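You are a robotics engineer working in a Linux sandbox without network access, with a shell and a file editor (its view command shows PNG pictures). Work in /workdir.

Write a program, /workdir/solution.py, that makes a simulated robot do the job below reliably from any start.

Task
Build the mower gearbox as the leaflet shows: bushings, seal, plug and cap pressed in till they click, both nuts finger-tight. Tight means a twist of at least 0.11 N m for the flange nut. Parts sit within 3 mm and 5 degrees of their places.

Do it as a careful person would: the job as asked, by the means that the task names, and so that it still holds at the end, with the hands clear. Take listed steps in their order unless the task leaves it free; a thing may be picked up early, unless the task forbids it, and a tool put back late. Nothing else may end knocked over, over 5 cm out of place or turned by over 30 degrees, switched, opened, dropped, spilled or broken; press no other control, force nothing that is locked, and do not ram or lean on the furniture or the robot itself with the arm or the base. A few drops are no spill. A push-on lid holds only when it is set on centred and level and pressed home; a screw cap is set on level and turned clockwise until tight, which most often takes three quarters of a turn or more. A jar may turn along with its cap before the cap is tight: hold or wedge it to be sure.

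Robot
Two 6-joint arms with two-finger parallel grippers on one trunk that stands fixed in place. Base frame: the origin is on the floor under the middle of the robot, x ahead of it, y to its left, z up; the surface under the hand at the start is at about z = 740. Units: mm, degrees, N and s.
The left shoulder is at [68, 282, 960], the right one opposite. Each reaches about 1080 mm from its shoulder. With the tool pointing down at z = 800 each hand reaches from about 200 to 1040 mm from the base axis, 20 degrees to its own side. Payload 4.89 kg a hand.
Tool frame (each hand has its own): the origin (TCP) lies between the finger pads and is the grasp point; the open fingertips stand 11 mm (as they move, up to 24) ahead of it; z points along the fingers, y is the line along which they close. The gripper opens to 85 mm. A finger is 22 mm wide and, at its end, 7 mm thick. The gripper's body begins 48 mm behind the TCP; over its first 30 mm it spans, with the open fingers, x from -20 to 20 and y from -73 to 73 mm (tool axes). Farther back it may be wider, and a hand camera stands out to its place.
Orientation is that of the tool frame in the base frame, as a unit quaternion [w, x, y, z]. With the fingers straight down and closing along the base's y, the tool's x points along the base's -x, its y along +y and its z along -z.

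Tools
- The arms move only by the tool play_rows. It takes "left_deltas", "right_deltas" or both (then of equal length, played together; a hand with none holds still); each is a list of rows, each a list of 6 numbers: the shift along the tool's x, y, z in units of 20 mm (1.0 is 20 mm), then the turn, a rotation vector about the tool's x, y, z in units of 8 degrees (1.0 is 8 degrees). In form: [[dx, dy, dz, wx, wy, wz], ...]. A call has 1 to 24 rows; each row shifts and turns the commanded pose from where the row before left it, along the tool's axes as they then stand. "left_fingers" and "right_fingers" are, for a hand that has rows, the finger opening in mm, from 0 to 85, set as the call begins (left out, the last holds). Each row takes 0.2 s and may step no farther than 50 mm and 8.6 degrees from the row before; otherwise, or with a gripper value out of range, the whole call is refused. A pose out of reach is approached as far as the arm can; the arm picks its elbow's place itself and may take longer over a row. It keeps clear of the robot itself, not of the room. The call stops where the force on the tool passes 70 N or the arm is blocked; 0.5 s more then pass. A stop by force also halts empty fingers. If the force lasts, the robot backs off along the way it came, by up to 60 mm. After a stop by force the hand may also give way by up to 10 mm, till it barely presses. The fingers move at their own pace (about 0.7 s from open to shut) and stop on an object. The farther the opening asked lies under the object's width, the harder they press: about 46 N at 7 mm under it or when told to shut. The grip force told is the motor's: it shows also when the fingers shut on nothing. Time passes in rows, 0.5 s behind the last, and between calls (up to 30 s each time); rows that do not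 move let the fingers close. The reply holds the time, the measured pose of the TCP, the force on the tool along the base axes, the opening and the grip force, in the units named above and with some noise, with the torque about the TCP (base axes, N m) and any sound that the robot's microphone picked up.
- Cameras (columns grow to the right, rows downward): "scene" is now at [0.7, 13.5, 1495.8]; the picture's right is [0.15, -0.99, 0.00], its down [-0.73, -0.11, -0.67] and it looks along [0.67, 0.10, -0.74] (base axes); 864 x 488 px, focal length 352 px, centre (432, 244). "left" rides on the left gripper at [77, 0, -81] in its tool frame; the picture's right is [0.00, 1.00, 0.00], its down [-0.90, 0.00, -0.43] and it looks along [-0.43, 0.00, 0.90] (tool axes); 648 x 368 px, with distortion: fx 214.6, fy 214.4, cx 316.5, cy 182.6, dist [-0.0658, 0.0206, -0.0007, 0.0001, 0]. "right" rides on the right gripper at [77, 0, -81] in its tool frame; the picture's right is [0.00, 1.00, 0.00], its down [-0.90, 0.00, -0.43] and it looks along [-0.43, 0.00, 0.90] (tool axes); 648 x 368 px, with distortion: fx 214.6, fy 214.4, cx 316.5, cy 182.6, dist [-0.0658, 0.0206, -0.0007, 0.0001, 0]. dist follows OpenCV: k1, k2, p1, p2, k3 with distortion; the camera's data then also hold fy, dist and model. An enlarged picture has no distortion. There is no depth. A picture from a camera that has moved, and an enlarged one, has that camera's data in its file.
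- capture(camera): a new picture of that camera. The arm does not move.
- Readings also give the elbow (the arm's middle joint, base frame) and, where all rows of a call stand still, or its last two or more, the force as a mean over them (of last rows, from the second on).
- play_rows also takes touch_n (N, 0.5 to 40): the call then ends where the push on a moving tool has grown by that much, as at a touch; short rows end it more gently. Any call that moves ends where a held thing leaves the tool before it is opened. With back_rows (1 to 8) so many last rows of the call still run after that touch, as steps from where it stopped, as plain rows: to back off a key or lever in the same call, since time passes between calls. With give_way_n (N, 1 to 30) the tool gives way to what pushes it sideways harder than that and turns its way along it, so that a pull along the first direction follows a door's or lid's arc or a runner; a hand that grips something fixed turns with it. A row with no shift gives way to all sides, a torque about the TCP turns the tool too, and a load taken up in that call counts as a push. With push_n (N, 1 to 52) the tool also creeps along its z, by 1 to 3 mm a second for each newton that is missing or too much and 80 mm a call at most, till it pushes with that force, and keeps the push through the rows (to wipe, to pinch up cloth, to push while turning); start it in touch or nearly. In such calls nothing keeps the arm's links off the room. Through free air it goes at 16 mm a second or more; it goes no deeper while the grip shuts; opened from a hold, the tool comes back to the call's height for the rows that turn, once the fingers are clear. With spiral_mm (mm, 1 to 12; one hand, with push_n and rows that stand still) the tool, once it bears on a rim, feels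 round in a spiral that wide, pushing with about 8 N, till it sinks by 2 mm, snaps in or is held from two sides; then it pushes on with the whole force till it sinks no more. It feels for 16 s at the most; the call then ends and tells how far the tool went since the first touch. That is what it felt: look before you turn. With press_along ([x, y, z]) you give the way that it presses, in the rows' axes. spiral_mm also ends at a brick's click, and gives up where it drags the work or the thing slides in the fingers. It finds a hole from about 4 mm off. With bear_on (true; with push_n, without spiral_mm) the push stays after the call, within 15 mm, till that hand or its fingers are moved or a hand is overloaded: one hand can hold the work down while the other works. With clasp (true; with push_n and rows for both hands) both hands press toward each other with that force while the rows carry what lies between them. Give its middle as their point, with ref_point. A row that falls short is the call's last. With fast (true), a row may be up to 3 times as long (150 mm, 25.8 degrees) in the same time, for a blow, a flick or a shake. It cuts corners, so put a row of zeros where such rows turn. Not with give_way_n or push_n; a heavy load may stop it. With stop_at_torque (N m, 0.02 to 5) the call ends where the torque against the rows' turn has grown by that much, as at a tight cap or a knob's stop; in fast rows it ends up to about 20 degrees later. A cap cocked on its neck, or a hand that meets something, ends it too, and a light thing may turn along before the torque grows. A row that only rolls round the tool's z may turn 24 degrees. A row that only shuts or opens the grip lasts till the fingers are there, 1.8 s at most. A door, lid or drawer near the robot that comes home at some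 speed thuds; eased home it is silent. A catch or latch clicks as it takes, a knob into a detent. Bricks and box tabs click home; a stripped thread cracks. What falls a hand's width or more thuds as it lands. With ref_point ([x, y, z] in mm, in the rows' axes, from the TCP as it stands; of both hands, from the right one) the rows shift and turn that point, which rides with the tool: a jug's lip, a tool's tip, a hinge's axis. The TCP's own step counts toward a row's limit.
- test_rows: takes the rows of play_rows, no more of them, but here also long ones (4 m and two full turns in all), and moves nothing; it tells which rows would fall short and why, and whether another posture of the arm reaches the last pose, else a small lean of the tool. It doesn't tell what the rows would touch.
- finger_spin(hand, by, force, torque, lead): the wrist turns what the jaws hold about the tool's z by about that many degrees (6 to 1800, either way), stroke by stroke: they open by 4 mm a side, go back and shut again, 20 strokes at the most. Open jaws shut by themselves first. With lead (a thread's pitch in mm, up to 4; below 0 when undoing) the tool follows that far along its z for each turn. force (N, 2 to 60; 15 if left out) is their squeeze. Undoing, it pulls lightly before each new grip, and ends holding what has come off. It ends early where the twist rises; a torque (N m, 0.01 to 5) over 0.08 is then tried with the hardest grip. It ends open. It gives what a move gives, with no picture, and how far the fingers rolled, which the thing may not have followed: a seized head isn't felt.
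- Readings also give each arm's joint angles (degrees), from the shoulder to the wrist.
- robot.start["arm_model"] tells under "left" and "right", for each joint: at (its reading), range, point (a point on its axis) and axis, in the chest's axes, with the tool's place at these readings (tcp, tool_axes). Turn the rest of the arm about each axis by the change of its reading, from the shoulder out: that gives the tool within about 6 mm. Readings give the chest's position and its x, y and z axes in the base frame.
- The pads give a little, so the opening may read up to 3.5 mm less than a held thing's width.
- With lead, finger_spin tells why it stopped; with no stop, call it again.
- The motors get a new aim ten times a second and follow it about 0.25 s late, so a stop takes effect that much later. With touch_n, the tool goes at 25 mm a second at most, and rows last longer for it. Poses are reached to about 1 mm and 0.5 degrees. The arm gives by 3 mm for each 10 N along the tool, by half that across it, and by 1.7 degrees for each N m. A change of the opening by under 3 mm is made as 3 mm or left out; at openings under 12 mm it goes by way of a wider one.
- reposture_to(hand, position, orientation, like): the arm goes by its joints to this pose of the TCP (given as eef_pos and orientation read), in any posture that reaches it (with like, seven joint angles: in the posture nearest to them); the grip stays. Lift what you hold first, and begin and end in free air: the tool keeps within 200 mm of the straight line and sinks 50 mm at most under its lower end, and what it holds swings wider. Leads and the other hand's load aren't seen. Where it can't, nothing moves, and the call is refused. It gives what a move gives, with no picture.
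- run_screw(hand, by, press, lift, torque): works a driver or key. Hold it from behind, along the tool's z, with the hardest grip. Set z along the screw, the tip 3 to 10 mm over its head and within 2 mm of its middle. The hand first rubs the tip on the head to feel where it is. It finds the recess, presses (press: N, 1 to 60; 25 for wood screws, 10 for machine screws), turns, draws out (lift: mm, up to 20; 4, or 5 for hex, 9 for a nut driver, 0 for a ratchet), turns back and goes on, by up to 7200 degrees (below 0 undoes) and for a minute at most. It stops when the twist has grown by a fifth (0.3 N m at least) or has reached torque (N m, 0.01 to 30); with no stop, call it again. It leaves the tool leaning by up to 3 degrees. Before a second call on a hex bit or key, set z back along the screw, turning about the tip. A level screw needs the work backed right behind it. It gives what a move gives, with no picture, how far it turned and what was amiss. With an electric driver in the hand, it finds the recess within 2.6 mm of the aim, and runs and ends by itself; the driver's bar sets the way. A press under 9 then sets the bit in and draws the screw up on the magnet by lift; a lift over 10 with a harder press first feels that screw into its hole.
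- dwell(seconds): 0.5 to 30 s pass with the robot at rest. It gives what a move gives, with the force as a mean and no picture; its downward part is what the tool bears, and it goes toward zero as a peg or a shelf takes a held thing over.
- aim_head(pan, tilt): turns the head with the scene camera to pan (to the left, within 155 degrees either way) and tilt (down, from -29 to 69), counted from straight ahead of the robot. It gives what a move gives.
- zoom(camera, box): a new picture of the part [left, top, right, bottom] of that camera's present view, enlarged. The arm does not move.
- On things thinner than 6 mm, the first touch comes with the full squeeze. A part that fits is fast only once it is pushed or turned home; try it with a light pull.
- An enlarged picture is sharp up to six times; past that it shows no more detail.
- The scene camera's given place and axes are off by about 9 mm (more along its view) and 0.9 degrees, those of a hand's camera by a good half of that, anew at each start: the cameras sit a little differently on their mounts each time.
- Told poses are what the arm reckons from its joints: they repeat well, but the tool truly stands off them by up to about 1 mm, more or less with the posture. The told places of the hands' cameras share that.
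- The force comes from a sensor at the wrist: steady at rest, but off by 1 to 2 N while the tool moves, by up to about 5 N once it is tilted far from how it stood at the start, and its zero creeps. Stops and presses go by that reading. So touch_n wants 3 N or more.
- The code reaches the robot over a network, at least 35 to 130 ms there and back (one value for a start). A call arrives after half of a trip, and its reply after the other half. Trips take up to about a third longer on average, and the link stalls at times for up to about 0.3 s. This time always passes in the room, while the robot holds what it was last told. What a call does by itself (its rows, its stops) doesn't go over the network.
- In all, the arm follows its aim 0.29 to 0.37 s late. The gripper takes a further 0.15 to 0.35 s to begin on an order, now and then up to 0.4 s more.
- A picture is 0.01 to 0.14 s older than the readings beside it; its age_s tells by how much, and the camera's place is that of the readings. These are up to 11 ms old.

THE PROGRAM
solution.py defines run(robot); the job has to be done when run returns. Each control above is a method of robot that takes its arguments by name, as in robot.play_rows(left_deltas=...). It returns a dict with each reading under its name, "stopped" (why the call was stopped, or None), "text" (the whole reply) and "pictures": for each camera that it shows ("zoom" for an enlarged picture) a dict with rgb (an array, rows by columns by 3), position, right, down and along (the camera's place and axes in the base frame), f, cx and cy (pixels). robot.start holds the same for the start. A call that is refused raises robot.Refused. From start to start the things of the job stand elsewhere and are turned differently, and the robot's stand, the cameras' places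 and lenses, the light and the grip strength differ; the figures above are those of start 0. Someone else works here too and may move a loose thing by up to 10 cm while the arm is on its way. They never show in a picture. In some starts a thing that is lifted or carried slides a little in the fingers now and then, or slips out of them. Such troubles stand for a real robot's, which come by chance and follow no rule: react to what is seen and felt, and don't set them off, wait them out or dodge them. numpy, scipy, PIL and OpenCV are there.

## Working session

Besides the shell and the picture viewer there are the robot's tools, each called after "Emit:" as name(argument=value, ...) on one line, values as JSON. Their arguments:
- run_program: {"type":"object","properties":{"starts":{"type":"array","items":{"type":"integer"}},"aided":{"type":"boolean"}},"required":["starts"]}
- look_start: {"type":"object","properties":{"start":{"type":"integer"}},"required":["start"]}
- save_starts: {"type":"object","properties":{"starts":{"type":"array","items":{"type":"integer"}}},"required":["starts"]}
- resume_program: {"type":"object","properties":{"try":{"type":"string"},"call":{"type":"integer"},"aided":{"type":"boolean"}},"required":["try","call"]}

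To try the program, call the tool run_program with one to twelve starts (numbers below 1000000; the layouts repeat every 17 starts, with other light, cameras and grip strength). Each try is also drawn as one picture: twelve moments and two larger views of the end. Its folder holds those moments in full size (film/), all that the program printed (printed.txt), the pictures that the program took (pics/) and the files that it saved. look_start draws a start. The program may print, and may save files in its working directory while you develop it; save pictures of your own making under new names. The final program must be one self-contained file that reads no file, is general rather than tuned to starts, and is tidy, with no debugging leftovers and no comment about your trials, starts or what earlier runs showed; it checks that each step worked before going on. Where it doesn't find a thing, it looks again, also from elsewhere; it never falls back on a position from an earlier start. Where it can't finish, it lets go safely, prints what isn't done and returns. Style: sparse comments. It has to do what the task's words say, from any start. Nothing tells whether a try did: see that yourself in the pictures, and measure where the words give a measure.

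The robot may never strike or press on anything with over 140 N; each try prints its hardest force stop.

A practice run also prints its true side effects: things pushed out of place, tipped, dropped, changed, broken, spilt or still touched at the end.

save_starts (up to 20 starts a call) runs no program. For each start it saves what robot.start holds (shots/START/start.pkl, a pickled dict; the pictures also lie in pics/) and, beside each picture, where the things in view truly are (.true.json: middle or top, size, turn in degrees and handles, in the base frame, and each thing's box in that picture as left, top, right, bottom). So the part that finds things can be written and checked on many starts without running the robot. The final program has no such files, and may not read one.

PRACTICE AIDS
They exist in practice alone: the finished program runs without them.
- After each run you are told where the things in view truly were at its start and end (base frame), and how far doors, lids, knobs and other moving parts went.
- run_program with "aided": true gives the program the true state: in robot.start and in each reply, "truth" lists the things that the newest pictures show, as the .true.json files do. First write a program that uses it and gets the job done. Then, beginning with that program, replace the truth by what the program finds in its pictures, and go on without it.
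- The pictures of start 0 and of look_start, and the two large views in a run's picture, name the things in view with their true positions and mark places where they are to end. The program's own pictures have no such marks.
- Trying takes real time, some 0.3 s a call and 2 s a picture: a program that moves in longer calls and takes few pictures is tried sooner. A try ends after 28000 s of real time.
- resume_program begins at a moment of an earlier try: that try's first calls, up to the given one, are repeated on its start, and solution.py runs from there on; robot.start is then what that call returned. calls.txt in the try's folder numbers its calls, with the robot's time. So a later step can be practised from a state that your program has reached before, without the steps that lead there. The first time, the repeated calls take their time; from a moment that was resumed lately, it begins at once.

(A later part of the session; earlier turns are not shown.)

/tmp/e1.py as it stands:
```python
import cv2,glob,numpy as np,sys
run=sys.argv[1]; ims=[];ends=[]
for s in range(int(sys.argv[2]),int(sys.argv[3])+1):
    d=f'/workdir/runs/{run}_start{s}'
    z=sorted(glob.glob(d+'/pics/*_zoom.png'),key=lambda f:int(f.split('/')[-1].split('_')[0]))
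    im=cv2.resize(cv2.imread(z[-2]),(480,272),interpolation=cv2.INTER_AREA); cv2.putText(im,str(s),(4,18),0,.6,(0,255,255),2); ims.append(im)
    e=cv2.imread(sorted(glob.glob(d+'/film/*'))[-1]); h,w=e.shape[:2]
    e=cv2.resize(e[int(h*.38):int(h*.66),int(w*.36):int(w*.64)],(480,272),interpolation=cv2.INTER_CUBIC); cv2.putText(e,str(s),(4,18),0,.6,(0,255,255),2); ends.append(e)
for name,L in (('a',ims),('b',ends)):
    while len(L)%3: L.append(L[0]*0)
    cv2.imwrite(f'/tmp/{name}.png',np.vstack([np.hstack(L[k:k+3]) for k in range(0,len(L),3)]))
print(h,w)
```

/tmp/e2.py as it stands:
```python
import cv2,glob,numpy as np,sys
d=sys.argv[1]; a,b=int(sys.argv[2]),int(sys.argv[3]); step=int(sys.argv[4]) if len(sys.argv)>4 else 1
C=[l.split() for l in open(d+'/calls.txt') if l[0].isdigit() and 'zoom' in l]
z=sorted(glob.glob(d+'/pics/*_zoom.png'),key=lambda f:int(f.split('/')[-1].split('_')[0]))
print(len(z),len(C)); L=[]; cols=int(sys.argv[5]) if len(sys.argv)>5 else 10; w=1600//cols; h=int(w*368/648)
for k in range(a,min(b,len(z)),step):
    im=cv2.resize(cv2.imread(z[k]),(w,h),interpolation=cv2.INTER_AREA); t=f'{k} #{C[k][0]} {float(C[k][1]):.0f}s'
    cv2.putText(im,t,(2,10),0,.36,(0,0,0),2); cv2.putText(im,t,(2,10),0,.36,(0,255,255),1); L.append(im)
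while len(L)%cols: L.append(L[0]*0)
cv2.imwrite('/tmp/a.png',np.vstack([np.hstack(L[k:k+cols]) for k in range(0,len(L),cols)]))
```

Emit:
run_program(starts=[125,126,127,128,129,130,131,132,133,134,135,136], aided=false)

```text
start 125: the program ran to its end; ended at 1180 s after 474 calls; force stops 0; side effects: none; picture: runs/030_start125/film.png
truly, at the start (base frame, mm): gear case middle [425.0, 143.0, 775.0], turned 116.0 degrees; input shaft middle [787.0, 340.0, 786.0], turned -35.0 degrees; idler shaft middle [725.0, 315.0, 773.0], turned -90.0 degrees; cluster gear middle [761.0, -154.0, 756.0], turned 12.0 degrees; output gear middle [595.0, 113.0, 784.0], turned -121.0 degrees; dowel pin middle [591.0, 485.0, 750.0], turned 9.0 degrees; dowel pin middle [582.0, 250.0, 750.0], turned -167.0 degrees; gear cover middle [479.0, -206.0, 762.0], turned 54.0 degrees; drive pulley middle [467.0, 341.0, 747.0], turned -43.0 degrees; bronze bushing middle [552.0, 484.0, 746.0], turned -125.0 degrees; bronze bushing middle [638.0, -35.0, 746.0], turned 142.0 degrees; bronze bushing middle [682.0, 121.0, 746.0], turned -14.0 degrees; flange nut middle [626.0, 19.0, 746.0], turned -15.0 degrees; flange nut middle [567.0, -1.0, 746.0], turned -144.0 degrees; oil seal middle [637.0, 137.0, 744.0], turned 88.0 degrees; vent plug middle [685.0, 162.0, 749.0], turned -4.0 degrees
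truly, at the end (base frame, mm): gear case middle [435.0, 143.0, 775.0], turned 110.0 degrees; input shaft middle [451.0, 101.0, 789.0], turned -116.0 degrees; idler shaft middle [438.0, 137.0, 770.0], turned -160.0 degrees; cluster gear middle [438.0, 137.0, 772.0], turned 89.0 degrees; output gear middle [425.0, 173.0, 787.0], turned -171.0 degrees; dowel pin middle [488.0, 80.0, 764.0], turned -105.0 degrees; dowel pin middle [382.0, 207.0, 764.0], turned 122.0 degrees; gear cover middle [435.0, 144.0, 786.0], turned 110.0 degrees; drive pulley middle [451.0, 101.0, 816.0], turned -116.0 degrees; bronze bushing middle [425.0, 172.0, 750.0], turned 135.0 degrees; bronze bushing middle [438.0, 137.0, 750.0], turned 145.0 degrees; bronze bushing middle [450.0, 101.0, 750.0], turned -24.0 degrees; flange nut middle [435.0, 226.0, 803.0], turned 65.0 degrees; flange nut middle [435.0, 60.0, 803.0], turned -53.0 degrees; oil seal middle [425.0, 173.0, 813.0], turned 31.0 degrees; vent plug middle [438.0, 137.0, 810.0], turned -59.0 degrees
The gearbox is built.

start 126: the program ran to its end; ended at 1027 s after 397 calls; force stops 0; side effects: none; picture: runs/030_start126/film.png
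truly, at the start (base frame, mm): gear case middle [637.0, 73.0, 775.0], turned -95.0 degrees; input shaft middle [795.0, 498.0, 786.0], turned -50.0 degrees; idler shaft middle [775.0, 315.0, 773.0], turned -90.0 degrees; cluster gear middle [501.0, 56.0, 756.0], turned 168.0 degrees; output gear middle [530.0, 241.0, 784.0], turned 3.0 degrees; dowel pin middle [739.0, 75.0, 750.0], turned -166.0 degrees; dowel pin middle [604.0, 303.0, 750.0], turned 33.0 degrees; gear cover middle [806.0, -241.0, 762.0], turned -174.0 degrees; drive pulley middle [618.0, 453.0, 747.0], turned 128.0 degrees; bronze bushing middle [754.0, 179.0, 746.0], turned -12.0 degrees; bronze bushing middle [764.0, 38.0, 746.0], turned 135.0 degrees; bronze bushing middle [548.0, 152.0, 746.0], turned -175.0 degrees; flange nut middle [621.0, -99.0, 746.0], turned -122.0 degrees; flange nut middle [660.0, -285.0, 746.0], turned -83.0 degrees; oil seal middle [574.0, -71.0, 744.0], turned -106.0 degrees; push cap middle [826.0, 204.0, 746.0], turned -109.0 degrees
truly, at the end (base frame, mm): gear case middle [637.0, 72.0, 775.0], turned -95.0 degrees; input shaft middle [641.0, 116.0, 789.0], turned -169.0 degrees; idler shaft middle [638.0, 79.0, 770.0], turned 174.0 degrees; cluster gear middle [638.0, 79.0, 772.0], turned 106.0 degrees; output gear middle [634.0, 41.0, 787.0], turned -91.0 degrees; dowel pin middle [658.0, -9.0, 764.0], turned 114.0 degrees; dowel pin middle [616.0, 152.0, 764.0], turned -63.0 degrees; gear cover middle [637.0, 72.0, 786.0], turned -95.0 degrees; drive pulley middle [641.0, 117.0, 816.0], turned 11.0 degrees; bronze bushing middle [634.0, 41.0, 750.0], turned -152.0 degrees; bronze bushing middle [638.0, 79.0, 750.0], turned 100.0 degrees; bronze bushing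 middle [641.0, 117.0, 750.0], turned 104.0 degrees; flange nut middle [672.0, 147.0, 803.0], turned -18.0 degrees; flange nut middle [602.0, -3.0, 803.0], turned -21.0 degrees; oil seal middle [634.0, 41.0, 813.0], turned -52.0 degrees; vent plug middle [638.0, 79.0, 810.0], turned -44.0 degrees
The gearbox is built.

start 127: the program ran to its end; ended at 1241 s after 489 calls; force stops 0; side effects: none; picture: runs/030_start127/film.png
truly, at the start (base frame, mm): gear case middle [865.0, 212.0, 775.0], turned -3.0 degrees; input shaft middle [990.0, 301.0, 786.0], turned 70.0 degrees; idler shaft middle [925.0, 365.0, 773.0], turned -90.0 degrees; cluster gear middle [784.0, 112.0, 756.0], turned -63.0 degrees; output gear middle [671.0, 326.0, 784.0], turned -137.0 degrees; dowel pin middle [828.0, 275.0, 750.0], turned -83.0 degrees; dowel pin middle [775.0, 341.0, 750.0], turned -102.0 degrees; gear cover middle [917.0, -4.0, 762.0], turned -96.0 degrees; drive pulley middle [758.0, 447.0, 747.0], turned -140.0 degrees; bronze bushing middle [807.0, 30.0, 746.0], turned -25.0 degrees; bronze bushing middle [586.0, 437.0, 746.0], turned -74.0 degrees; bronze bushing middle [993.0, 216.0, 746.0], turned 43.0 degrees; flange nut middle [662.0, 256.0, 746.0], turned -133.0 degrees; flange nut middle [674.0, -106.0, 746.0], turned 90.0 degrees; oil seal middle [628.0, 22.0, 744.0], turned 7.0 degrees; vent plug middle [857.0, 140.0, 749.0], turned -32.0 degrees
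truly, at the end (base frame, mm): gear case middle [634.0, 172.0, 775.0], turned -4.0 degrees; input shaft middle [589.0, 175.0, 789.0], turned 39.0 degrees; idler shaft middle [627.0, 173.0, 770.0], turned -102.0 degrees; output gear middle [665.0, 170.0, 787.0], turned -134.0 degrees; dowel pin middle [714.0, 195.0, 764.0], turned -102.0 degrees; dowel pin middle [555.0, 149.0, 764.0], turned -105.0 degrees; gear cover middle [635.0, 172.0, 786.0], turned -4.0 degrees; drive pulley middle [589.0, 175.0, 816.0], turned -141.0 degrees; bronze bushing middle [589.0, 175.0, 750.0], turned -15.0 degrees; bronze bushing middle [627.0, 173.0, 750.0], turned -94.0 degrees; bronze bushing middle [665.0, 170.0, 750.0], turned 40.0 degrees; flange nut middle [558.0, 205.0, 803.0], turned 134.0 degrees; flange nut middle [710.0, 139.0, 803.0], turned 73.0 degrees; oil seal middle [665.0, 170.0, 813.0], turned 172.0 degrees; push cap middle [589.0, 175.0, 831.0], turned 17.0 degrees
The gearbox is built.

start 128: the program ran to its end; ended at 1031 s after 397 calls; force stops 0; side effects: none; picture: runs/030_start128/film.png
truly, at the start (base frame, mm): gear case middle [700.0, -37.0, 775.0], turned 116.0 degrees; input shaft middle [733.0, 362.0, 786.0], turned 27.0 degrees; idler shaft middle [725.0, 215.0, 773.0], turned -90.0 degrees; cluster gear middle [492.0, -186.0, 756.0], turned -159.0 degrees; output gear middle [429.0, 90.0, 784.0], turned 149.0 degrees; dowel pin middle [790.0, 284.0, 750.0], turned -52.0 degrees; dowel pin middle [520.0, 155.0, 750.0], turned 166.0 degrees; gear cover middle [693.0, -240.0, 762.0], turned 30.0 degrees; drive pulley middle [589.0, 124.0, 747.0], turned 17.0 degrees; bronze bushing middle [533.0, -12.0, 746.0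], turned -156.0 degrees; bronze bushing middle [444.0, -48.0, 746.0], turned 89.0 degrees; bronze bushing middle [436.0, 359.0, 746.0], turned 152.0 degrees; flange nut middle [551.0, 61.0, 746.0], turned 50.0 degrees; flange nut middle [579.0, 21.0, 746.0], turned -32.0 degrees; oil seal middle [458.0, -276.0, 744.0], turned 148.0 degrees; vent plug middle [733.0, -377.0, 749.0], turned 169.0 degrees
truly, at the end (base frame, mm): gear case middle [701.0, -37.0, 775.0], turned 116.0 degrees; input shaft middle [721.0, -78.0, 789.0], turned -33.0 degrees; idler shaft middle [705.0, -43.0, 770.0], turned -154.0 degrees; cluster gear middle [704.0, -43.0, 772.0], turned 130.0 degrees; output gear middle [688.0, -9.0, 787.0], turned 110.0 degrees; dowel pin middle [761.0, -94.0, 764.0], turned -116.0 degrees; dowel pin middle [642.0, 21.0, 764.0], turned 117.0 degrees; gear cover middle [702.0, -37.0, 786.0], turned 116.0 degrees; drive pulley middle [721.0, -78.0, 816.0], turned -33.0 degrees; bronze bushing middle [721.0, -77.0, 750.0], turned 170.0 degrees; flange nut middle [692.0, 45.0, 803.0], turned 132.0 degrees; flange nut middle [711.0, -119.0, 803.0], turned -111.0 degrees; oil seal middle [688.0, -9.0, 813.0], turned 84.0 degrees; vent plug middle [705.0, -43.0, 810.0], turned 105.0 degrees; push cap middle [721.0, -78.0, 831.0], turned -40.0 degrees; pivot nut middle [560.0, 450.0, 748.0], turned -90.0 degrees
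The gearbox is built.

start 129: the program ran to its end; ended at 1157 s after 463 calls; force stops 0; side effects: none; picture: runs/030_start129/film.png
truly, at the start (base frame, mm): gear case middle [914.0, 2.0, 775.0], turned -111.0 degrees; input shaft middle [1060.0, 240.0, 786.0], turned -44.0 degrees; idler shaft middle [925.0, 215.0, 773.0], turned -90.0 degrees; cluster gear middle [625.0, -152.0, 756.0], turned -123.0 degrees; output gear middle [749.0, 175.0, 784.0], turned -32.0 degrees; dowel pin middle [825.0, -58.0, 750.0], turned 78.0 degrees; dowel pin middle [659.0, 215.0, 750.0], turned -67.0 degrees; gear cover middle [619.0, -342.0, 762.0], turned 174.0 degrees; drive pulley middle [962.0, 374.0, 747.0], turned -163.0 degrees; bronze bushing middle [699.0, -50.0, 746.0], turned 139.0 degrees; bronze bushing middle [783.0, 93.0, 746.0], turned 3.0 degrees; bronze bushing middle [743.0, 326.0, 746.0], turned 144.0 degrees; flange nut middle [731.0, -196.0, 746.0], turned 81.0 degrees; flange nut middle [939.0, -148.0, 746.0], turned -36.0 degrees; oil seal middle [765.0, 11.0, 744.0], turned 110.0 degrees; vent plug middle [805.0, -307.0, 749.0], turned -53.0 degrees
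truly, at the end (base frame, mm): gear case middle [623.0, 28.0, 775.0], turned -113.0 degrees; input shaft middle [640.0, 70.0, 789.0], turned -7.0 degrees; idler shaft middle [626.0, 35.0, 770.0], turned 157.0 degrees; cluster gear middle [626.0, 35.0, 772.0], turned -65.0 degrees; output gear middle [611.0, 0.0, 787.0], turned -135.0 degrees; dowel pin middle [627.0, 111.0, 764.0], turned 129.0 degrees; dowel pin middle [618.0, -54.0, 764.0], turned -180.0 degrees; gear cover middle [623.0, 28.0, 786.0], turned -113.0 degrees; drive pulley middle [641.0, 70.0, 816.0], turned -127.0 degrees; bronze bushing middle [640.0, 70.0, 750.0], turned -168.0 degrees; bronze bushing middle [625.0, 35.0, 750.0], turned 40.0 degrees; bronze bushing middle [611.0, 0.0, 750.0], turned 28.0 degrees; flange nut middle [679.0, 89.0, 803.0], turned 147.0 degrees; flange nut middle [566.0, -33.0, 803.0], turned 148.0 degrees; oil seal middle [611.0, 0.0, 813.0], turned 143.0 degrees; vent plug middle [626.0, 35.0, 810.0], turned 13.0 degrees
The gearbox is built.

start 130: the program ran to its end; ended at 1020 s after 407 calls; force stops 0; side effects: none; picture: runs/030_start130/film.png
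truly, at the start (base frame, mm): gear case middle [527.0, 94.0, 775.0], turned -69.0 degrees; input shaft middle [817.0, 90.0, 786.0], turned 171.0 degrees; idler shaft middle [775.0, 265.0, 773.0], turned -90.0 degrees; cluster gear middle [470.0, -231.0, 756.0], turned -22.0 degrees; output gear middle [685.0, 50.0, 784.0], turned -129.0 degrees; dowel pin middle [775.0, 105.0, 750.0], turned -24.0 degrees; dowel pin middle [535.0, 249.0, 750.0], turned 114.0 degrees; gear cover middle [698.0, -168.0, 762.0], turned -5.0 degrees; drive pulley middle [517.0, 311.0, 747.0], turned 115.0 degrees; bronze bushing middle [648.0, 182.0, 746.0], turned 1.0 degrees; bronze bushing middle [579.0, 432.0, 746.0], turned 151.0 degrees; bronze bushing middle [625.0, 233.0, 746.0], turned -157.0 degrees; flange nut middle [479.0, -157.0, 746.0], turned 51.0 degrees; flange nut middle [595.0, -261.0, 746.0], turned -152.0 degrees; oil seal middle [824.0, -4.0, 744.0], turned 15.0 degrees; vent plug middle [825.0, -120.0, 749.0], turned -145.0 degrees
truly, at the end (base frame, mm): gear case middle [527.0, 94.0, 775.0], turned -69.0 degrees; input shaft middle [511.0, 136.0, 789.0], turned 111.0 degrees; idler shaft middle [525.0, 100.0, 770.0], turned -159.0 degrees; output gear middle [539.0, 65.0, 787.0], turned -58.0 degrees; dowel pin middle [473.0, 157.0, 764.0], turned -79.0 degrees; dowel pin middle [581.0, 31.0, 764.0], turned 90.0 degrees; gear cover middle [527.0, 94.0, 786.0], turned -69.0 degrees; drive pulley middle [511.0, 136.0, 816.0], turned 51.0 degrees; bronze bushing middle [511.0, 136.0, 750.0], turned -53.0 degrees; bronze bushing middle [538.0, 65.0, 750.0], turned 67.0 degrees; bronze bushing middle [525.0, 100.0, 750.0], turned 173.0 degrees; flange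 nut middle [526.0, 176.0, 803.0], turned 124.0 degrees; flange nut middle [529.0, 11.0, 803.0], turned -56.0 degrees; oil seal middle [538.0, 65.0, 813.0], turned 111.0 degrees; vent plug middle [525.0, 101.0, 810.0], turned -64.0 degrees; push cap middle [511.0, 136.0, 831.0], turned 4.0 degrees
The gearbox is built.

start 131: the program ran to its end; ended at 1001 s after 391 calls; force stops 0; side effects: none; picture: runs/030_start131/film.png
truly, at the start (base frame, mm): gear case middle [694.0, 74.0, 775.0], turned 82.0 degrees; input shaft middle [683.0, 342.0, 786.0], turned -167.0 degrees; idler shaft middle [925.0, 265.0, 773.0], turned -90.0 degrees; cluster gear middle [820.0, 62.0, 756.0], turned 44.0 degrees; output gear middle [962.0, 114.0, 784.0], turned 130.0 degrees; dowel pin middle [713.0, 219.0, 750.0], turned -162.0 degrees; dowel pin middle [980.0, 393.0, 750.0], turned 166.0 degrees; gear cover middle [922.0, -216.0, 762.0], turned 134.0 degrees; drive pulley middle [830.0, 423.0, 747.0], turned -13.0 degrees; bronze bushing middle [998.0, 228.0, 746.0], turned 62.0 degrees; bronze bushing middle [602.0, 48.0, 746.0], turned -163.0 degrees; bronze bushing middle [912.0, 42.0, 746.0], turned 143.0 degrees; flange nut middle [759.0, -153.0, 746.0], turned 38.0 degrees; flange nut middle [857.0, -14.0, 746.0], turned -97.0 degrees; oil seal middle [582.0, -225.0, 744.0], turned 46.0 degrees; vent plug middle [700.0, -371.0, 749.0], turned -48.0 degrees
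truly, at the end (base frame, mm): gear case middle [694.0, 73.0, 775.0], turned 81.0 degrees; input shaft middle [687.0, 29.0, 789.0], turned 95.0 degrees; idler shaft middle [693.0, 66.0, 770.0], turned 170.0 degrees; cluster gear middle [693.0, 66.0, 772.0], turned -50.0 degrees; output gear middle [699.0, 104.0, 787.0], turned 44.0 degrees; dowel pin middle [679.0, 155.0, 764.0], turned 114.0 degrees; dowel pin middle [709.0, -8.0, 764.0], turned -125.0 degrees; gear cover middle [694.0, 73.0, 786.0], turned 81.0 degrees; drive pulley middle [687.0, 29.0, 816.0], turned 36.0 degrees; bronze bushing middle [699.0, 104.0, 750.0], turned 144.0 degrees; bronze bushing middle [687.0, 29.0, 750.0], turned 127.0 degrees; flange nut middle [734.0, 146.0, 803.0], turned 102.0 degrees; flange nut middle [654.0, 1.0, 803.0], turned -85.0 degrees; oil seal middle [699.0, 104.0, 813.0], turned 125.0 degrees; vent plug middle [693.0, 66.0, 810.0], turned 33.0 degrees; push cap middle [687.0, 29.0, 831.0], turned 60.0 degrees
The gearbox is built.

start 132: the program ran to its end; ended at 1060 s after 408 calls; force stops 0; side effects: none; picture: runs/030_start132/film.png
truly, at the start (base frame, mm): gear case middle [534.0, 37.0, 775.0], turned -162.0 degrees; input shaft middle [522.0, 311.0, 786.0], turned 57.0 degrees; idler shaft middle [775.0, 365.0, 773.0], turned -90.0 degrees; cluster gear middle [656.0, 225.0, 756.0], turned 139.0 degrees; output gear middle [683.0, 332.0, 784.0], turned 7.0 degrees; dowel pin middle [587.0, 521.0, 750.0], turned -10.0 degrees; dowel pin middle [796.0, 78.0, 750.0], turned 24.0 degrees; gear cover middle [777.0, -48.0, 762.0], turned -80.0 degrees; drive pulley middle [807.0, 232.0, 747.0], turned -159.0 degrees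; bronze bushing middle [555.0, 427.0, 746.0], turned 130.0 degrees; bronze bushing middle [690.0, 130.0, 746.0], turned 56.0 degrees; bronze bushing middle [659.0, 509.0, 746.0], turned -177.0 degrees; flange nut middle [751.0, 126.0, 746.0], turned -68.0 degrees; flange nut middle [614.0, -73.0, 746.0], turned 95.0 degrees; oil seal middle [572.0, -119.0, 744.0], turned -29.0 degrees; vent plug middle [676.0, 21.0, 749.0], turned -35.0 degrees
truly, at the end (base frame, mm): gear case middle [533.0, 36.0, 775.0], turned -162.0 degrees; input shaft middle [576.0, 51.0, 789.0], turned 63.0 degrees; idler shaft middle [540.0, 39.0, 770.0], turned -72.0 degrees; cluster gear middle [540.0, 39.0, 772.0], turned 150.0 degrees; output gear middle [504.0, 26.0, 787.0], turned 27.0 degrees; dowel pin middle [598.0, 88.0, 764.0], turned -21.0 degrees; dowel pin middle [468.0, -15.0, 764.0], turned 102.0 degrees; gear cover middle [533.0, 36.0, 786.0], turned -161.0 degrees; drive pulley middle [576.0, 51.0, 816.0], turned -117.0 degrees; bronze bushing middle [540.0, 39.0, 750.0], turned 133.0 degrees; bronze bushing middle [576.0, 51.0, 750.0], turned 90.0 degrees; bronze bushing middle [504.0, 27.0, 750.0], turned -174.0 degrees; flange nut middle [450.0, 38.0, 803.0], turned -85.0 degrees; flange nut middle [616.0, 35.0, 803.0], turned 94.0 degrees; oil seal middle [504.0, 26.0, 813.0], turned -26.0 degrees; vent plug middle [540.0, 38.0, 810.0], turned -46.0 degrees
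The gearbox is built.

start 133: the program ran to its end; ended at 1066 s after 413 calls; force stops 0; side effects: none; picture: runs/030_start133/film.png
truly, at the start (base frame, mm): gear case middle [825.0, 48.0, 775.0], turned -107.0 degrees; input shaft middle [644.0, 161.0, 786.0], turned -38.0 degrees; idler shaft middle [875.0, 265.0, 773.0], turned -90.0 degrees; cluster gear middle [755.0, -346.0, 756.0], turned 8.0 degrees; output gear middle [595.0, 85.0, 784.0], turned -79.0 degrees; dowel pin middle [749.0, 237.0, 750.0], turned 146.0 degrees; dowel pin middle [715.0, 268.0, 750.0], turned -56.0 degrees; gear cover middle [825.0, -202.0, 762.0], turned -69.0 degrees; drive pulley middle [771.0, 314.0, 747.0], turned 105.0 degrees; bronze bushing middle [555.0, 240.0, 746.0], turned -82.0 degrees; bronze bushing middle [639.0, 217.0, 746.0], turned 89.0 degrees; bronze bushing middle [652.0, 275.0, 746.0], turned 99.0 degrees; flange nut middle [675.0, -212.0, 746.0], turned 113.0 degrees; flange nut middle [631.0, -32.0, 746.0], turned -79.0 degrees; oil seal middle [937.0, -230.0, 744.0], turned 149.0 degrees; vent plug middle [937.0, -114.0, 749.0], turned -120.0 degrees
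truly, at the end (base frame, mm): gear case middle [729.0, -8.0, 775.0], turned -108.0 degrees; input shaft middle [743.0, 35.0, 789.0], turned -140.0 degrees; idler shaft middle [732.0, -1.0, 770.0], turned 162.0 degrees; cluster gear middle [732.0, -1.0, 772.0], turned 86.0 degrees; output gear middle [720.0, -37.0, 787.0], turned -170.0 degrees; dowel pin middle [732.0, -90.0, 764.0], turned 38.0 degrees; dowel pin middle [727.0, 75.0, 764.0], turned -163.0 degrees; gear cover middle [729.0, -8.0, 786.0], turned -108.0 degrees; drive pulley middle [743.0, 35.0, 816.0], turned 160.0 degrees; bronze bushing middle [720.0, -37.0, 750.0], turned 170.0 degrees; bronze bushing middle [743.0, 35.0, 750.0], turned 27.0 degrees; bronze bushing middle [732.0, -1.0, 750.0], turned -8.0 degrees; flange nut middle [679.0, -73.0, 803.0], turned 150.0 degrees; flange nut middle [780.0, 58.0, 803.0], turned -29.0 degrees; oil seal middle [720.0, -37.0, 813.0], turned -143.0 degrees; vent plug middle [732.0, -1.0, 810.0], turned -65.0 degrees
The gearbox is built.

start 134: the program ran to its end; ended at 1118 s after 436 calls; force stops 0; side effects: none; picture: runs/030_start134/film.png
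truly, at the start (base frame, mm): gear case middle [584.0, -87.0, 775.0], turned -173.0 degrees; input shaft middle [913.0, 207.0, 786.0], turned 17.0 degrees; idler shaft middle [825.0, 165.0, 773.0], turned -90.0 degrees; cluster gear middle [831.0, -206.0, 756.0], turned 5.0 degrees; output gear middle [722.0, 108.0, 784.0], turned 143.0 degrees; dowel pin middle [811.0, -50.0, 750.0], turned -61.0 degrees; dowel pin middle [865.0, -18.0, 750.0], turned 131.0 degrees; gear cover middle [807.0, -365.0, 762.0], turned 98.0 degrees; drive pulley middle [562.0, 94.0, 747.0], turned 85.0 degrees; bronze bushing middle [879.0, 58.0, 746.0], turned 77.0 degrees; bronze bushing middle [746.0, -98.0, 746.0], turned 83.0 degrees; bronze bushing middle [680.0, 213.0, 746.0], turned -81.0 degrees; flange nut middle [711.0, -11.0, 746.0], turned -146.0 degrees; oil seal middle [649.0, -336.0, 744.0], turned -66.0 degrees; vent plug middle [708.0, -367.0, 749.0], turned -2.0 degrees; push cap middle [614.0, -183.0, 746.0], turned 128.0 degrees
truly, at the end (base frame, mm): gear case middle [585.0, -88.0, 775.0], turned -173.0 degrees; input shaft middle [630.0, -82.0, 789.0], turned 22.0 degrees; idler shaft middle [592.0, -87.0, 770.0], turned -68.0 degrees; cluster gear middle [591.0, -87.0, 772.0], turned 0.0 degrees; output gear middle [554.0, -91.0, 787.0], turned 163.0 degrees; dowel pin middle [511.0, -125.0, 764.0], turned -24.0 degrees; dowel pin middle [659.0, -51.0, 764.0], turned 124.0 degrees; gear cover middle [585.0, -88.0, 786.0], turned -173.0 degrees; drive pulley middle [630.0, -82.0, 816.0], turned 82.0 degrees; bronze bushing middle [554.0, -92.0, 750.0], turned 99.0 degrees; bronze bushing middle [630.0, -82.0, 750.0], turned 76.0 degrees; bronze bushing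 middle [592.0, -87.0, 750.0], turned -71.0 degrees; flange nut middle [666.0, -106.0, 803.0], turned -156.0 degrees; flange nut middle [504.0, -70.0, 803.0], turned 28.0 degrees; oil seal middle [555.0, -91.0, 813.0], turned -61.0 degrees; vent plug middle [592.0, -87.0, 810.0], turned 5.0 degrees
The gearbox is built.

start 135: the program ran to its end; ended at 1094 s after 413 calls; force stops 0; side effects: none; picture: runs/030_start135/film.png
truly, at the start (base frame, mm): gear case middle [656.0, 57.0, 775.0], turned -84.0 degrees; input shaft middle [511.0, 315.0, 786.0], turned -130.0 degrees; idler shaft middle [775.0, 265.0, 773.0], turned -90.0 degrees; cluster gear middle [666.0, -137.0, 756.0], turned -18.0 degrees; output gear middle [808.0, 58.0, 784.0], turned 124.0 degrees; dowel pin middle [722.0, 438.0, 750.0], turned 55.0 degrees; dowel pin middle [839.0, 326.0, 750.0], turned -107.0 degrees; gear cover middle [776.0, -227.0, 762.0], turned 74.0 degrees; drive pulley middle [800.0, 142.0, 747.0], turned -74.0 degrees; bronze bushing middle [495.0, 95.0, 746.0], turned 28.0 degrees; bronze bushing middle [775.0, 424.0, 746.0], turned 87.0 degrees; bronze bushing middle [505.0, -49.0, 746.0], turned 27.0 degrees; flange nut middle [566.0, 73.0, 746.0], turned -143.0 degrees; flange nut middle [576.0, 32.0, 746.0], turned -152.0 degrees; oil seal middle [829.0, -34.0, 744.0], turned -176.0 degrees; vent plug middle [574.0, -129.0, 749.0], turned 67.0 degrees
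truly, at the end (base frame, mm): gear case middle [657.0, 58.0, 775.0], turned -85.0 degrees; input shaft middle [653.0, 103.0, 789.0], turned 141.0 degrees; idler shaft middle [656.0, 65.0, 770.0], turned -175.0 degrees; cluster gear middle [656.0, 65.0, 772.0], turned 46.0 degrees; output gear middle [659.0, 27.0, 787.0], turned -173.0 degrees; dowel pin middle [622.0, 133.0, 764.0], turned -30.0 degrees; dowel pin middle [692.0, -17.0, 764.0], turned 168.0 degrees; gear cover middle [657.0, 58.0, 786.0], turned -85.0 degrees; drive pulley middle [653.0, 103.0, 816.0], turned -99.0 degrees; bronze bushing middle [653.0, 103.0, 750.0], turned -28.0 degrees; bronze bushing middle [659.0, 27.0, 750.0], turned -12.0 degrees; bronze bushing middle [656.0, 65.0, 750.0], turned -3.0 degrees; flange nut middle [636.0, -22.0, 803.0], turned 109.0 degrees; flange nut middle [677.0, 138.0, 803.0], turned -71.0 degrees; oil seal middle [660.0, 27.0, 813.0], turned -98.0 degrees; vent plug middle [656.0, 65.0, 810.0], turned 147.0 degrees
The gearbox is built.

start 136: the program ran to its end; ended at 1100 s after 436 calls; force stops 0; side effects: none; picture: runs/030_start136/film.png
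truly, at the start (base frame, mm): gear case middle [576.0, 249.0, 775.0], turned -85.0 degrees; input shaft middle [821.0, 218.0, 786.0], turned -161.0 degrees; idler shaft middle [825.0, 365.0, 773.0], turned -90.0 degrees; cluster gear middle [756.0, -200.0, 756.0], turned 165.0 degrees; output gear middle [825.0, 307.0, 790.0], turned -90.0 degrees; dowel pin middle [826.0, 525.0, 750.0], turned 39.0 degrees; dowel pin middle [705.0, 334.0, 750.0], turned -40.0 degrees; gear cover middle [811.0, -14.0, 762.0], turned 115.0 degrees; drive pulley middle [659.0, 539.0, 747.0], turned -35.0 degrees; bronze bushing middle [676.0, 283.0, 746.0], turned 116.0 degrees; bronze bushing middle [796.0, 163.0, 746.0], turned -30.0 degrees; bronze bushing middle [667.0, 409.0, 746.0], turned -155.0 degrees; flange nut middle [706.0, 196.0, 746.0], turned -11.0 degrees; flange nut middle [576.0, -153.0, 746.0], turned 65.0 degrees; oil seal middle [636.0, -36.0, 744.0], turned -114.0 degrees; vent plug middle [502.0, -55.0, 749.0], turned 111.0 degrees
truly, at the end (base frame, mm): gear case middle [577.0, 250.0, 775.0], turned -84.0 degrees; input shaft middle [573.0, 295.0, 789.0], turned 126.0 degrees; idler shaft middle [576.0, 257.0, 770.0], turned 110.0 degrees; cluster gear middle [576.0, 257.0, 772.0], turned -98.0 degrees; output gear middle [580.0, 219.0, 787.0], turned -175.0 degrees; dowel pin middle [542.0, 325.0, 764.0], turned -60.0 degrees; dowel pin middle [613.0, 175.0, 764.0], turned -123.0 degrees; gear cover middle [578.0, 250.0, 786.0], turned -84.0 degrees; drive pulley middle [573.0, 295.0, 816.0], turned 6.0 degrees; bronze bushing middle [573.0, 295.0, 750.0], turned 31.0 degrees; bronze bushing middle [580.0, 219.0, 750.0], turned -144.0 degrees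; bronze bushing middle [576.0, 257.0, 750.0], turned 152.0 degrees; flange nut middle [597.0, 330.0, 803.0], turned 53.0 degrees; flange nut middle [557.0, 169.0, 803.0], turned 111.0 degrees; oil seal middle [581.0, 219.0, 813.0], turned -49.0 degrees; vent plug middle [577.0, 257.0, 810.0], turned 176.0 degrees
The gearbox is built.
```

```bash
cd /workdir; python3 /tmp/e1.py 030 125 136; cp /tmp/b.png /tmp/ends.png; for s in $(seq 125 136); do echo $s $(grep -c zoom runs/030_start$s/calls.txt) $(grep -c finger_spin runs/030_start$s/calls.txt) $(grep -c dwell runs/030_start$s/calls.txt); done; for s in 125 127 128 129 130 134 135 136; do python3 /tmp/e2.py runs/030_start$s 30 230 1 12; cp /tmp/a.png /tmp/s$s.png; done
```

```text
400 640
125 189 16 0
126 149 16 0
127 184 16 0
128 149 16 0
129 171 16 0
130 154 16 0
131 149 16 0
132 155 16 0
133 153 16 0
134 161 16 0
135 155 16 0
136 165 16 0
189 189
184 184
149 149
171 171
154 154
161 161
155 155
165 165
```

View /tmp/ends.png

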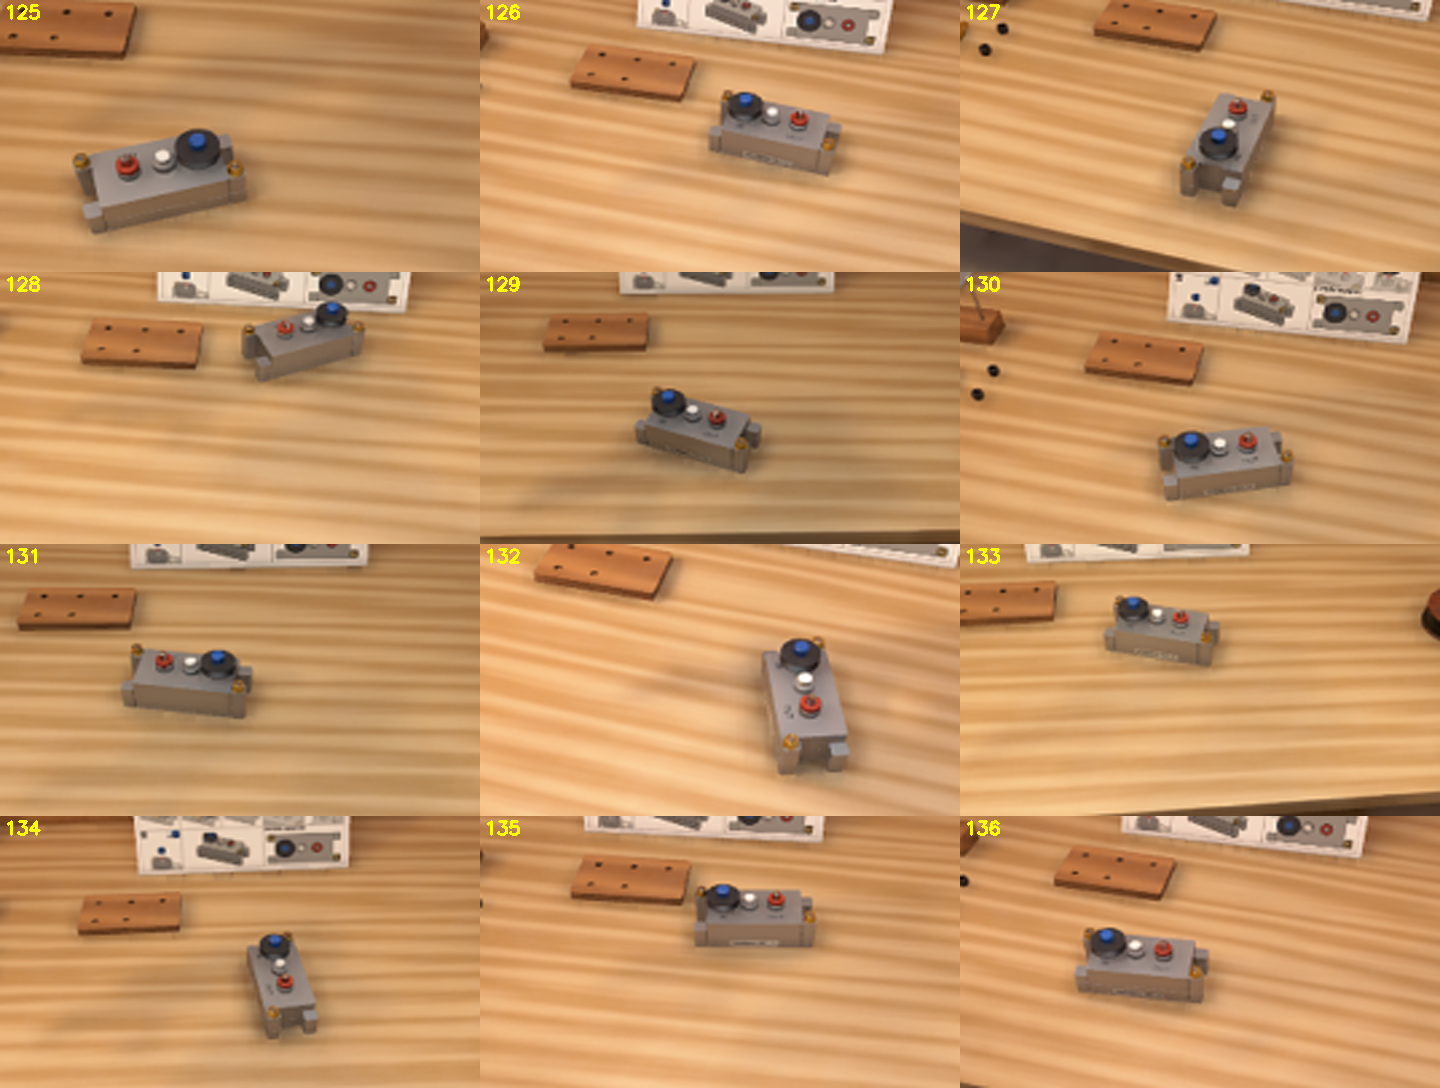

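View /tmp/s127.png

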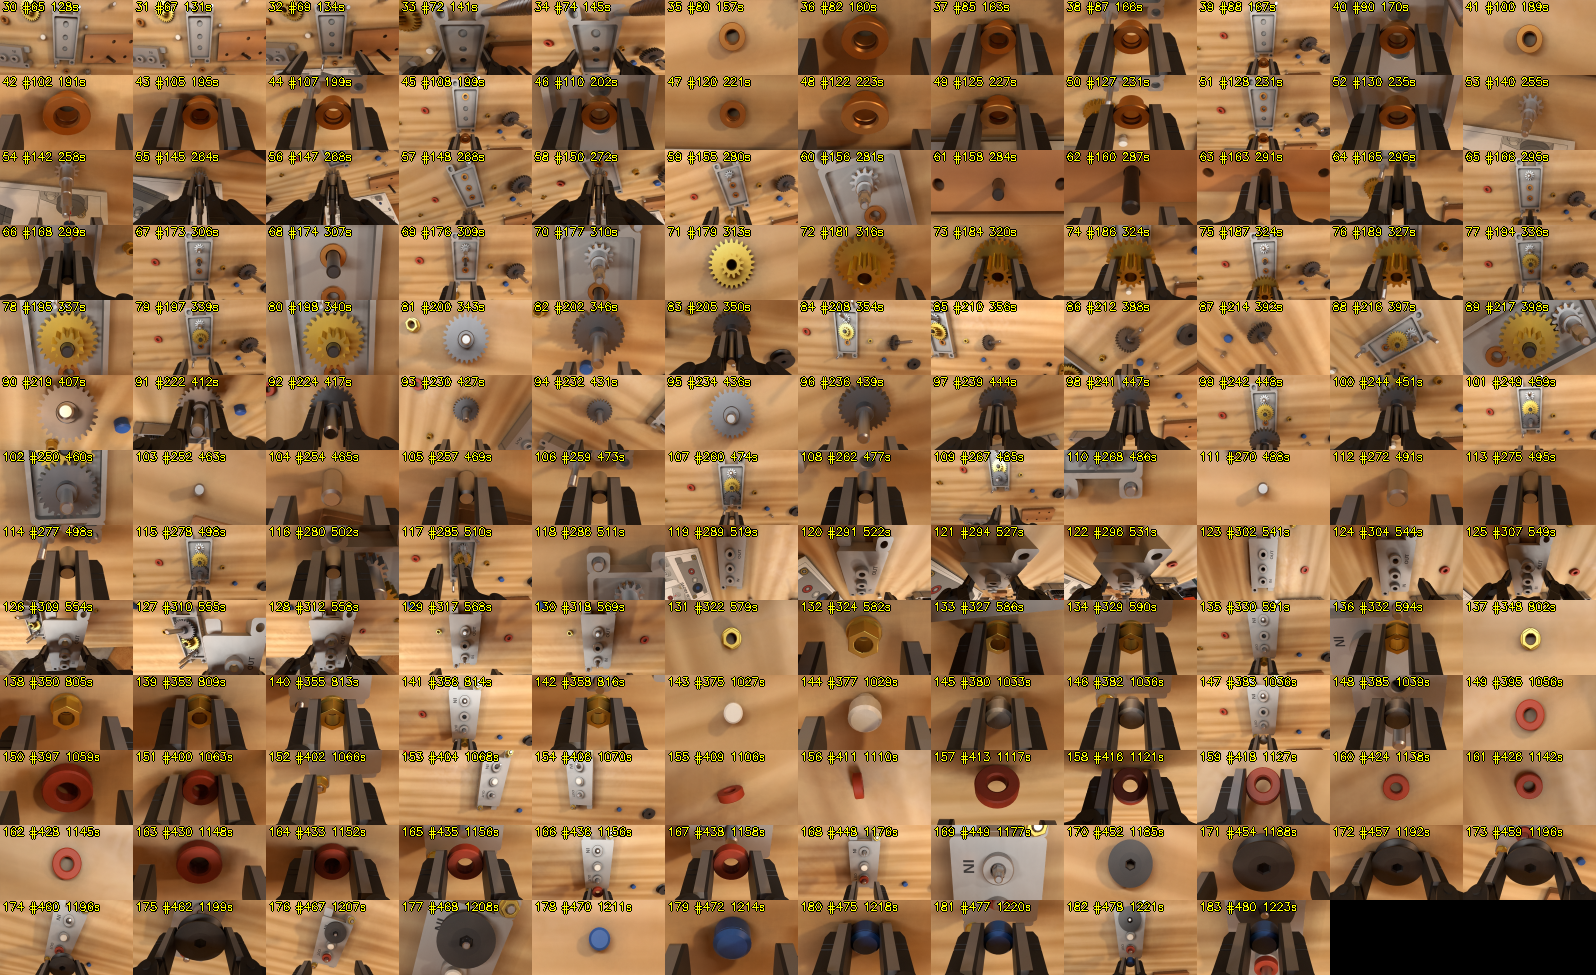

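View /tmp/s125.png

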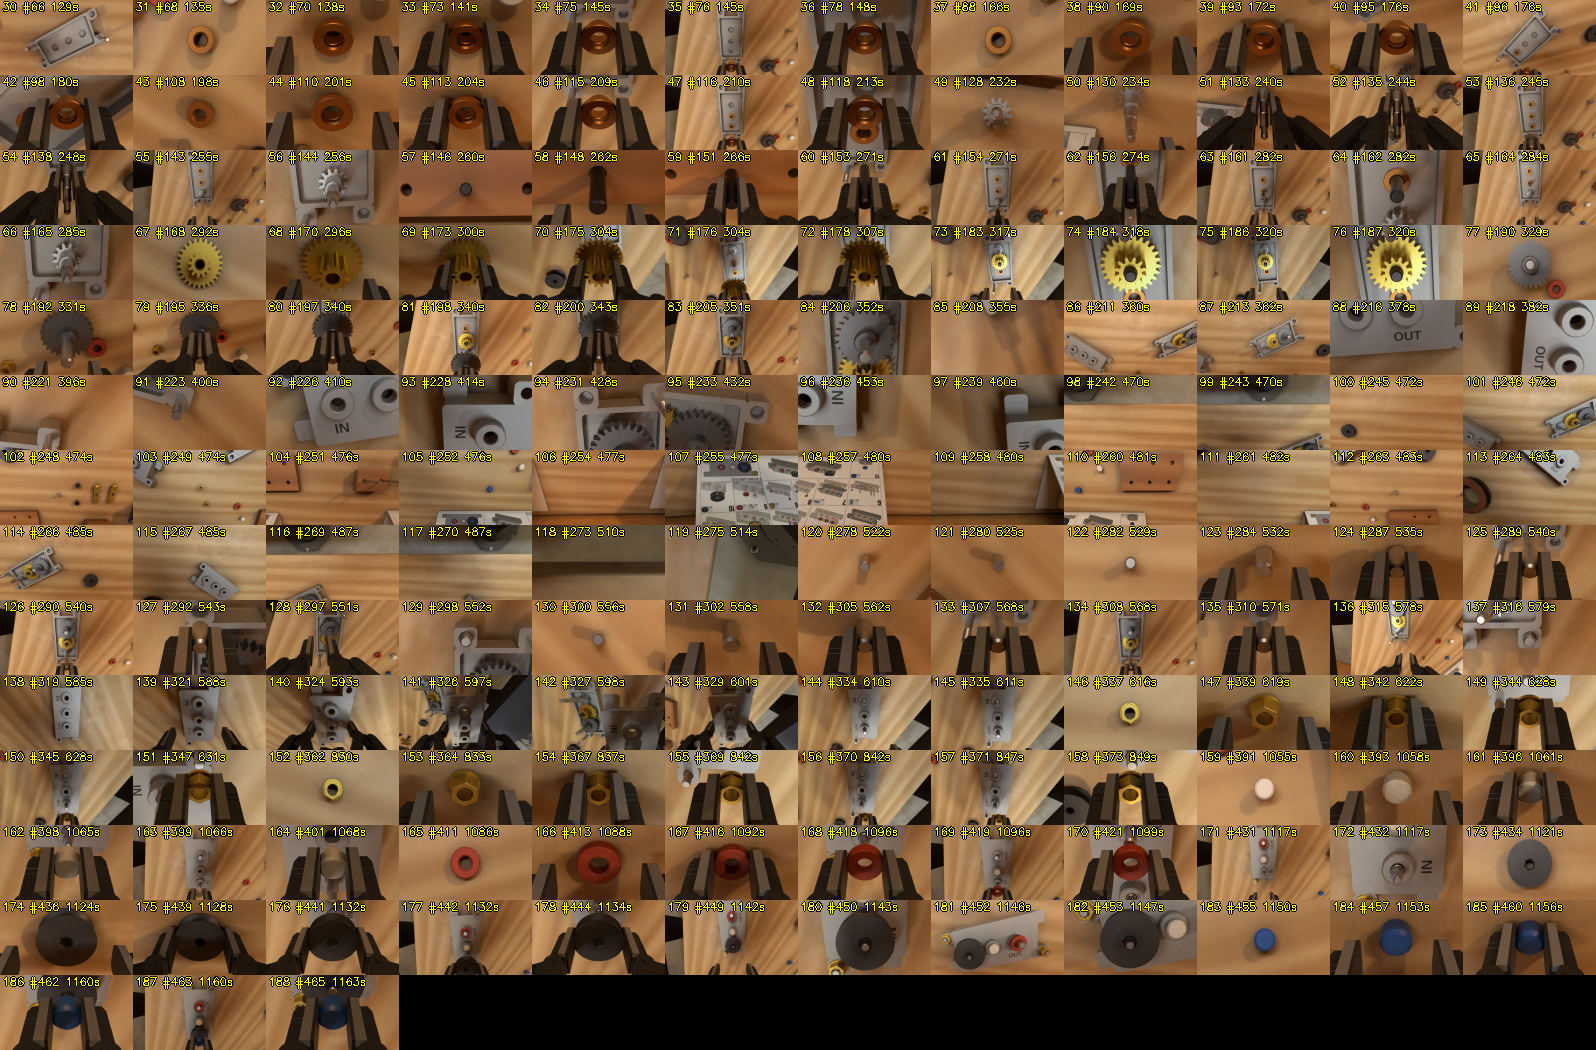

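View /tmp/s129.png

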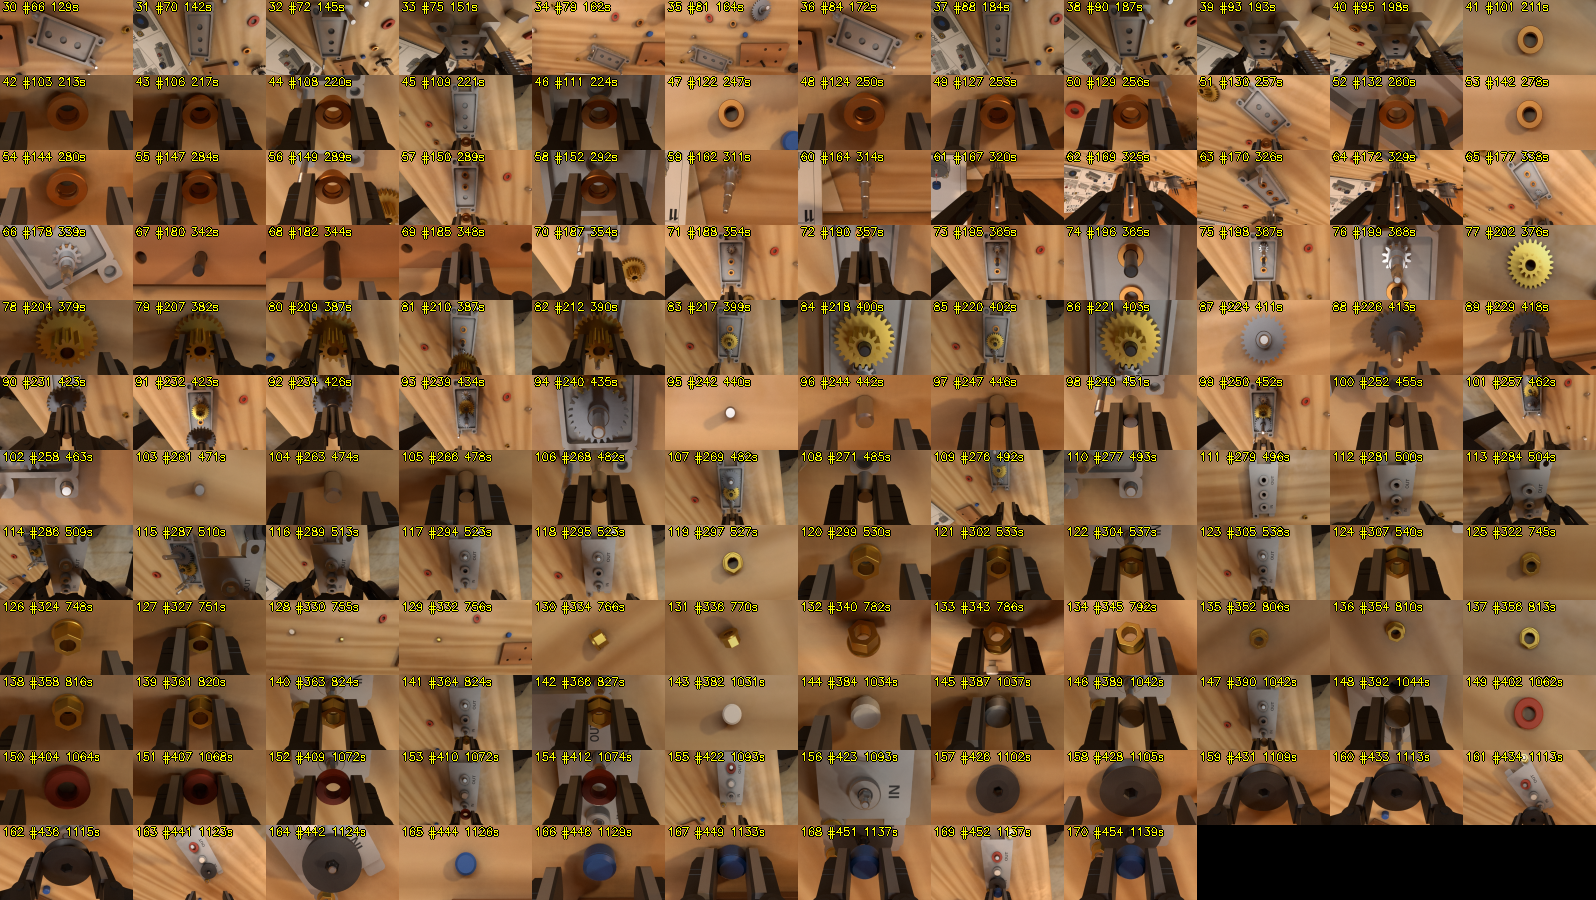

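```bash
cd /workdir; python3 /tmp/e2.py runs/030_start132 30 230 1 12; cp /tmp/a.png /tmp/s132.png; python3 /tmp/e2.py runs/029_start123 30 230 1 12; cp /tmp/a.png /tmp/s123.png; python3 /tmp/e2.py runs/029_start115 30 230 1 12; cp /tmp/a.png /tmp/s115.png; python3 -c "
import cv2,numpy as np
for n,L in (('p',(128,130)),('q',(134,136)),('r',(135,132)),('t',(123,115))):
    cv2.imwrite(f'/tmp/{n}.png',np.vstack([cv2.copyMakeBorder(cv2.imread(f'/tmp/s{s}.png'),0,14,0,0,0,value=(255,255,255)) for s in L]))"
```

```text
155 155
155 155
157 157
```

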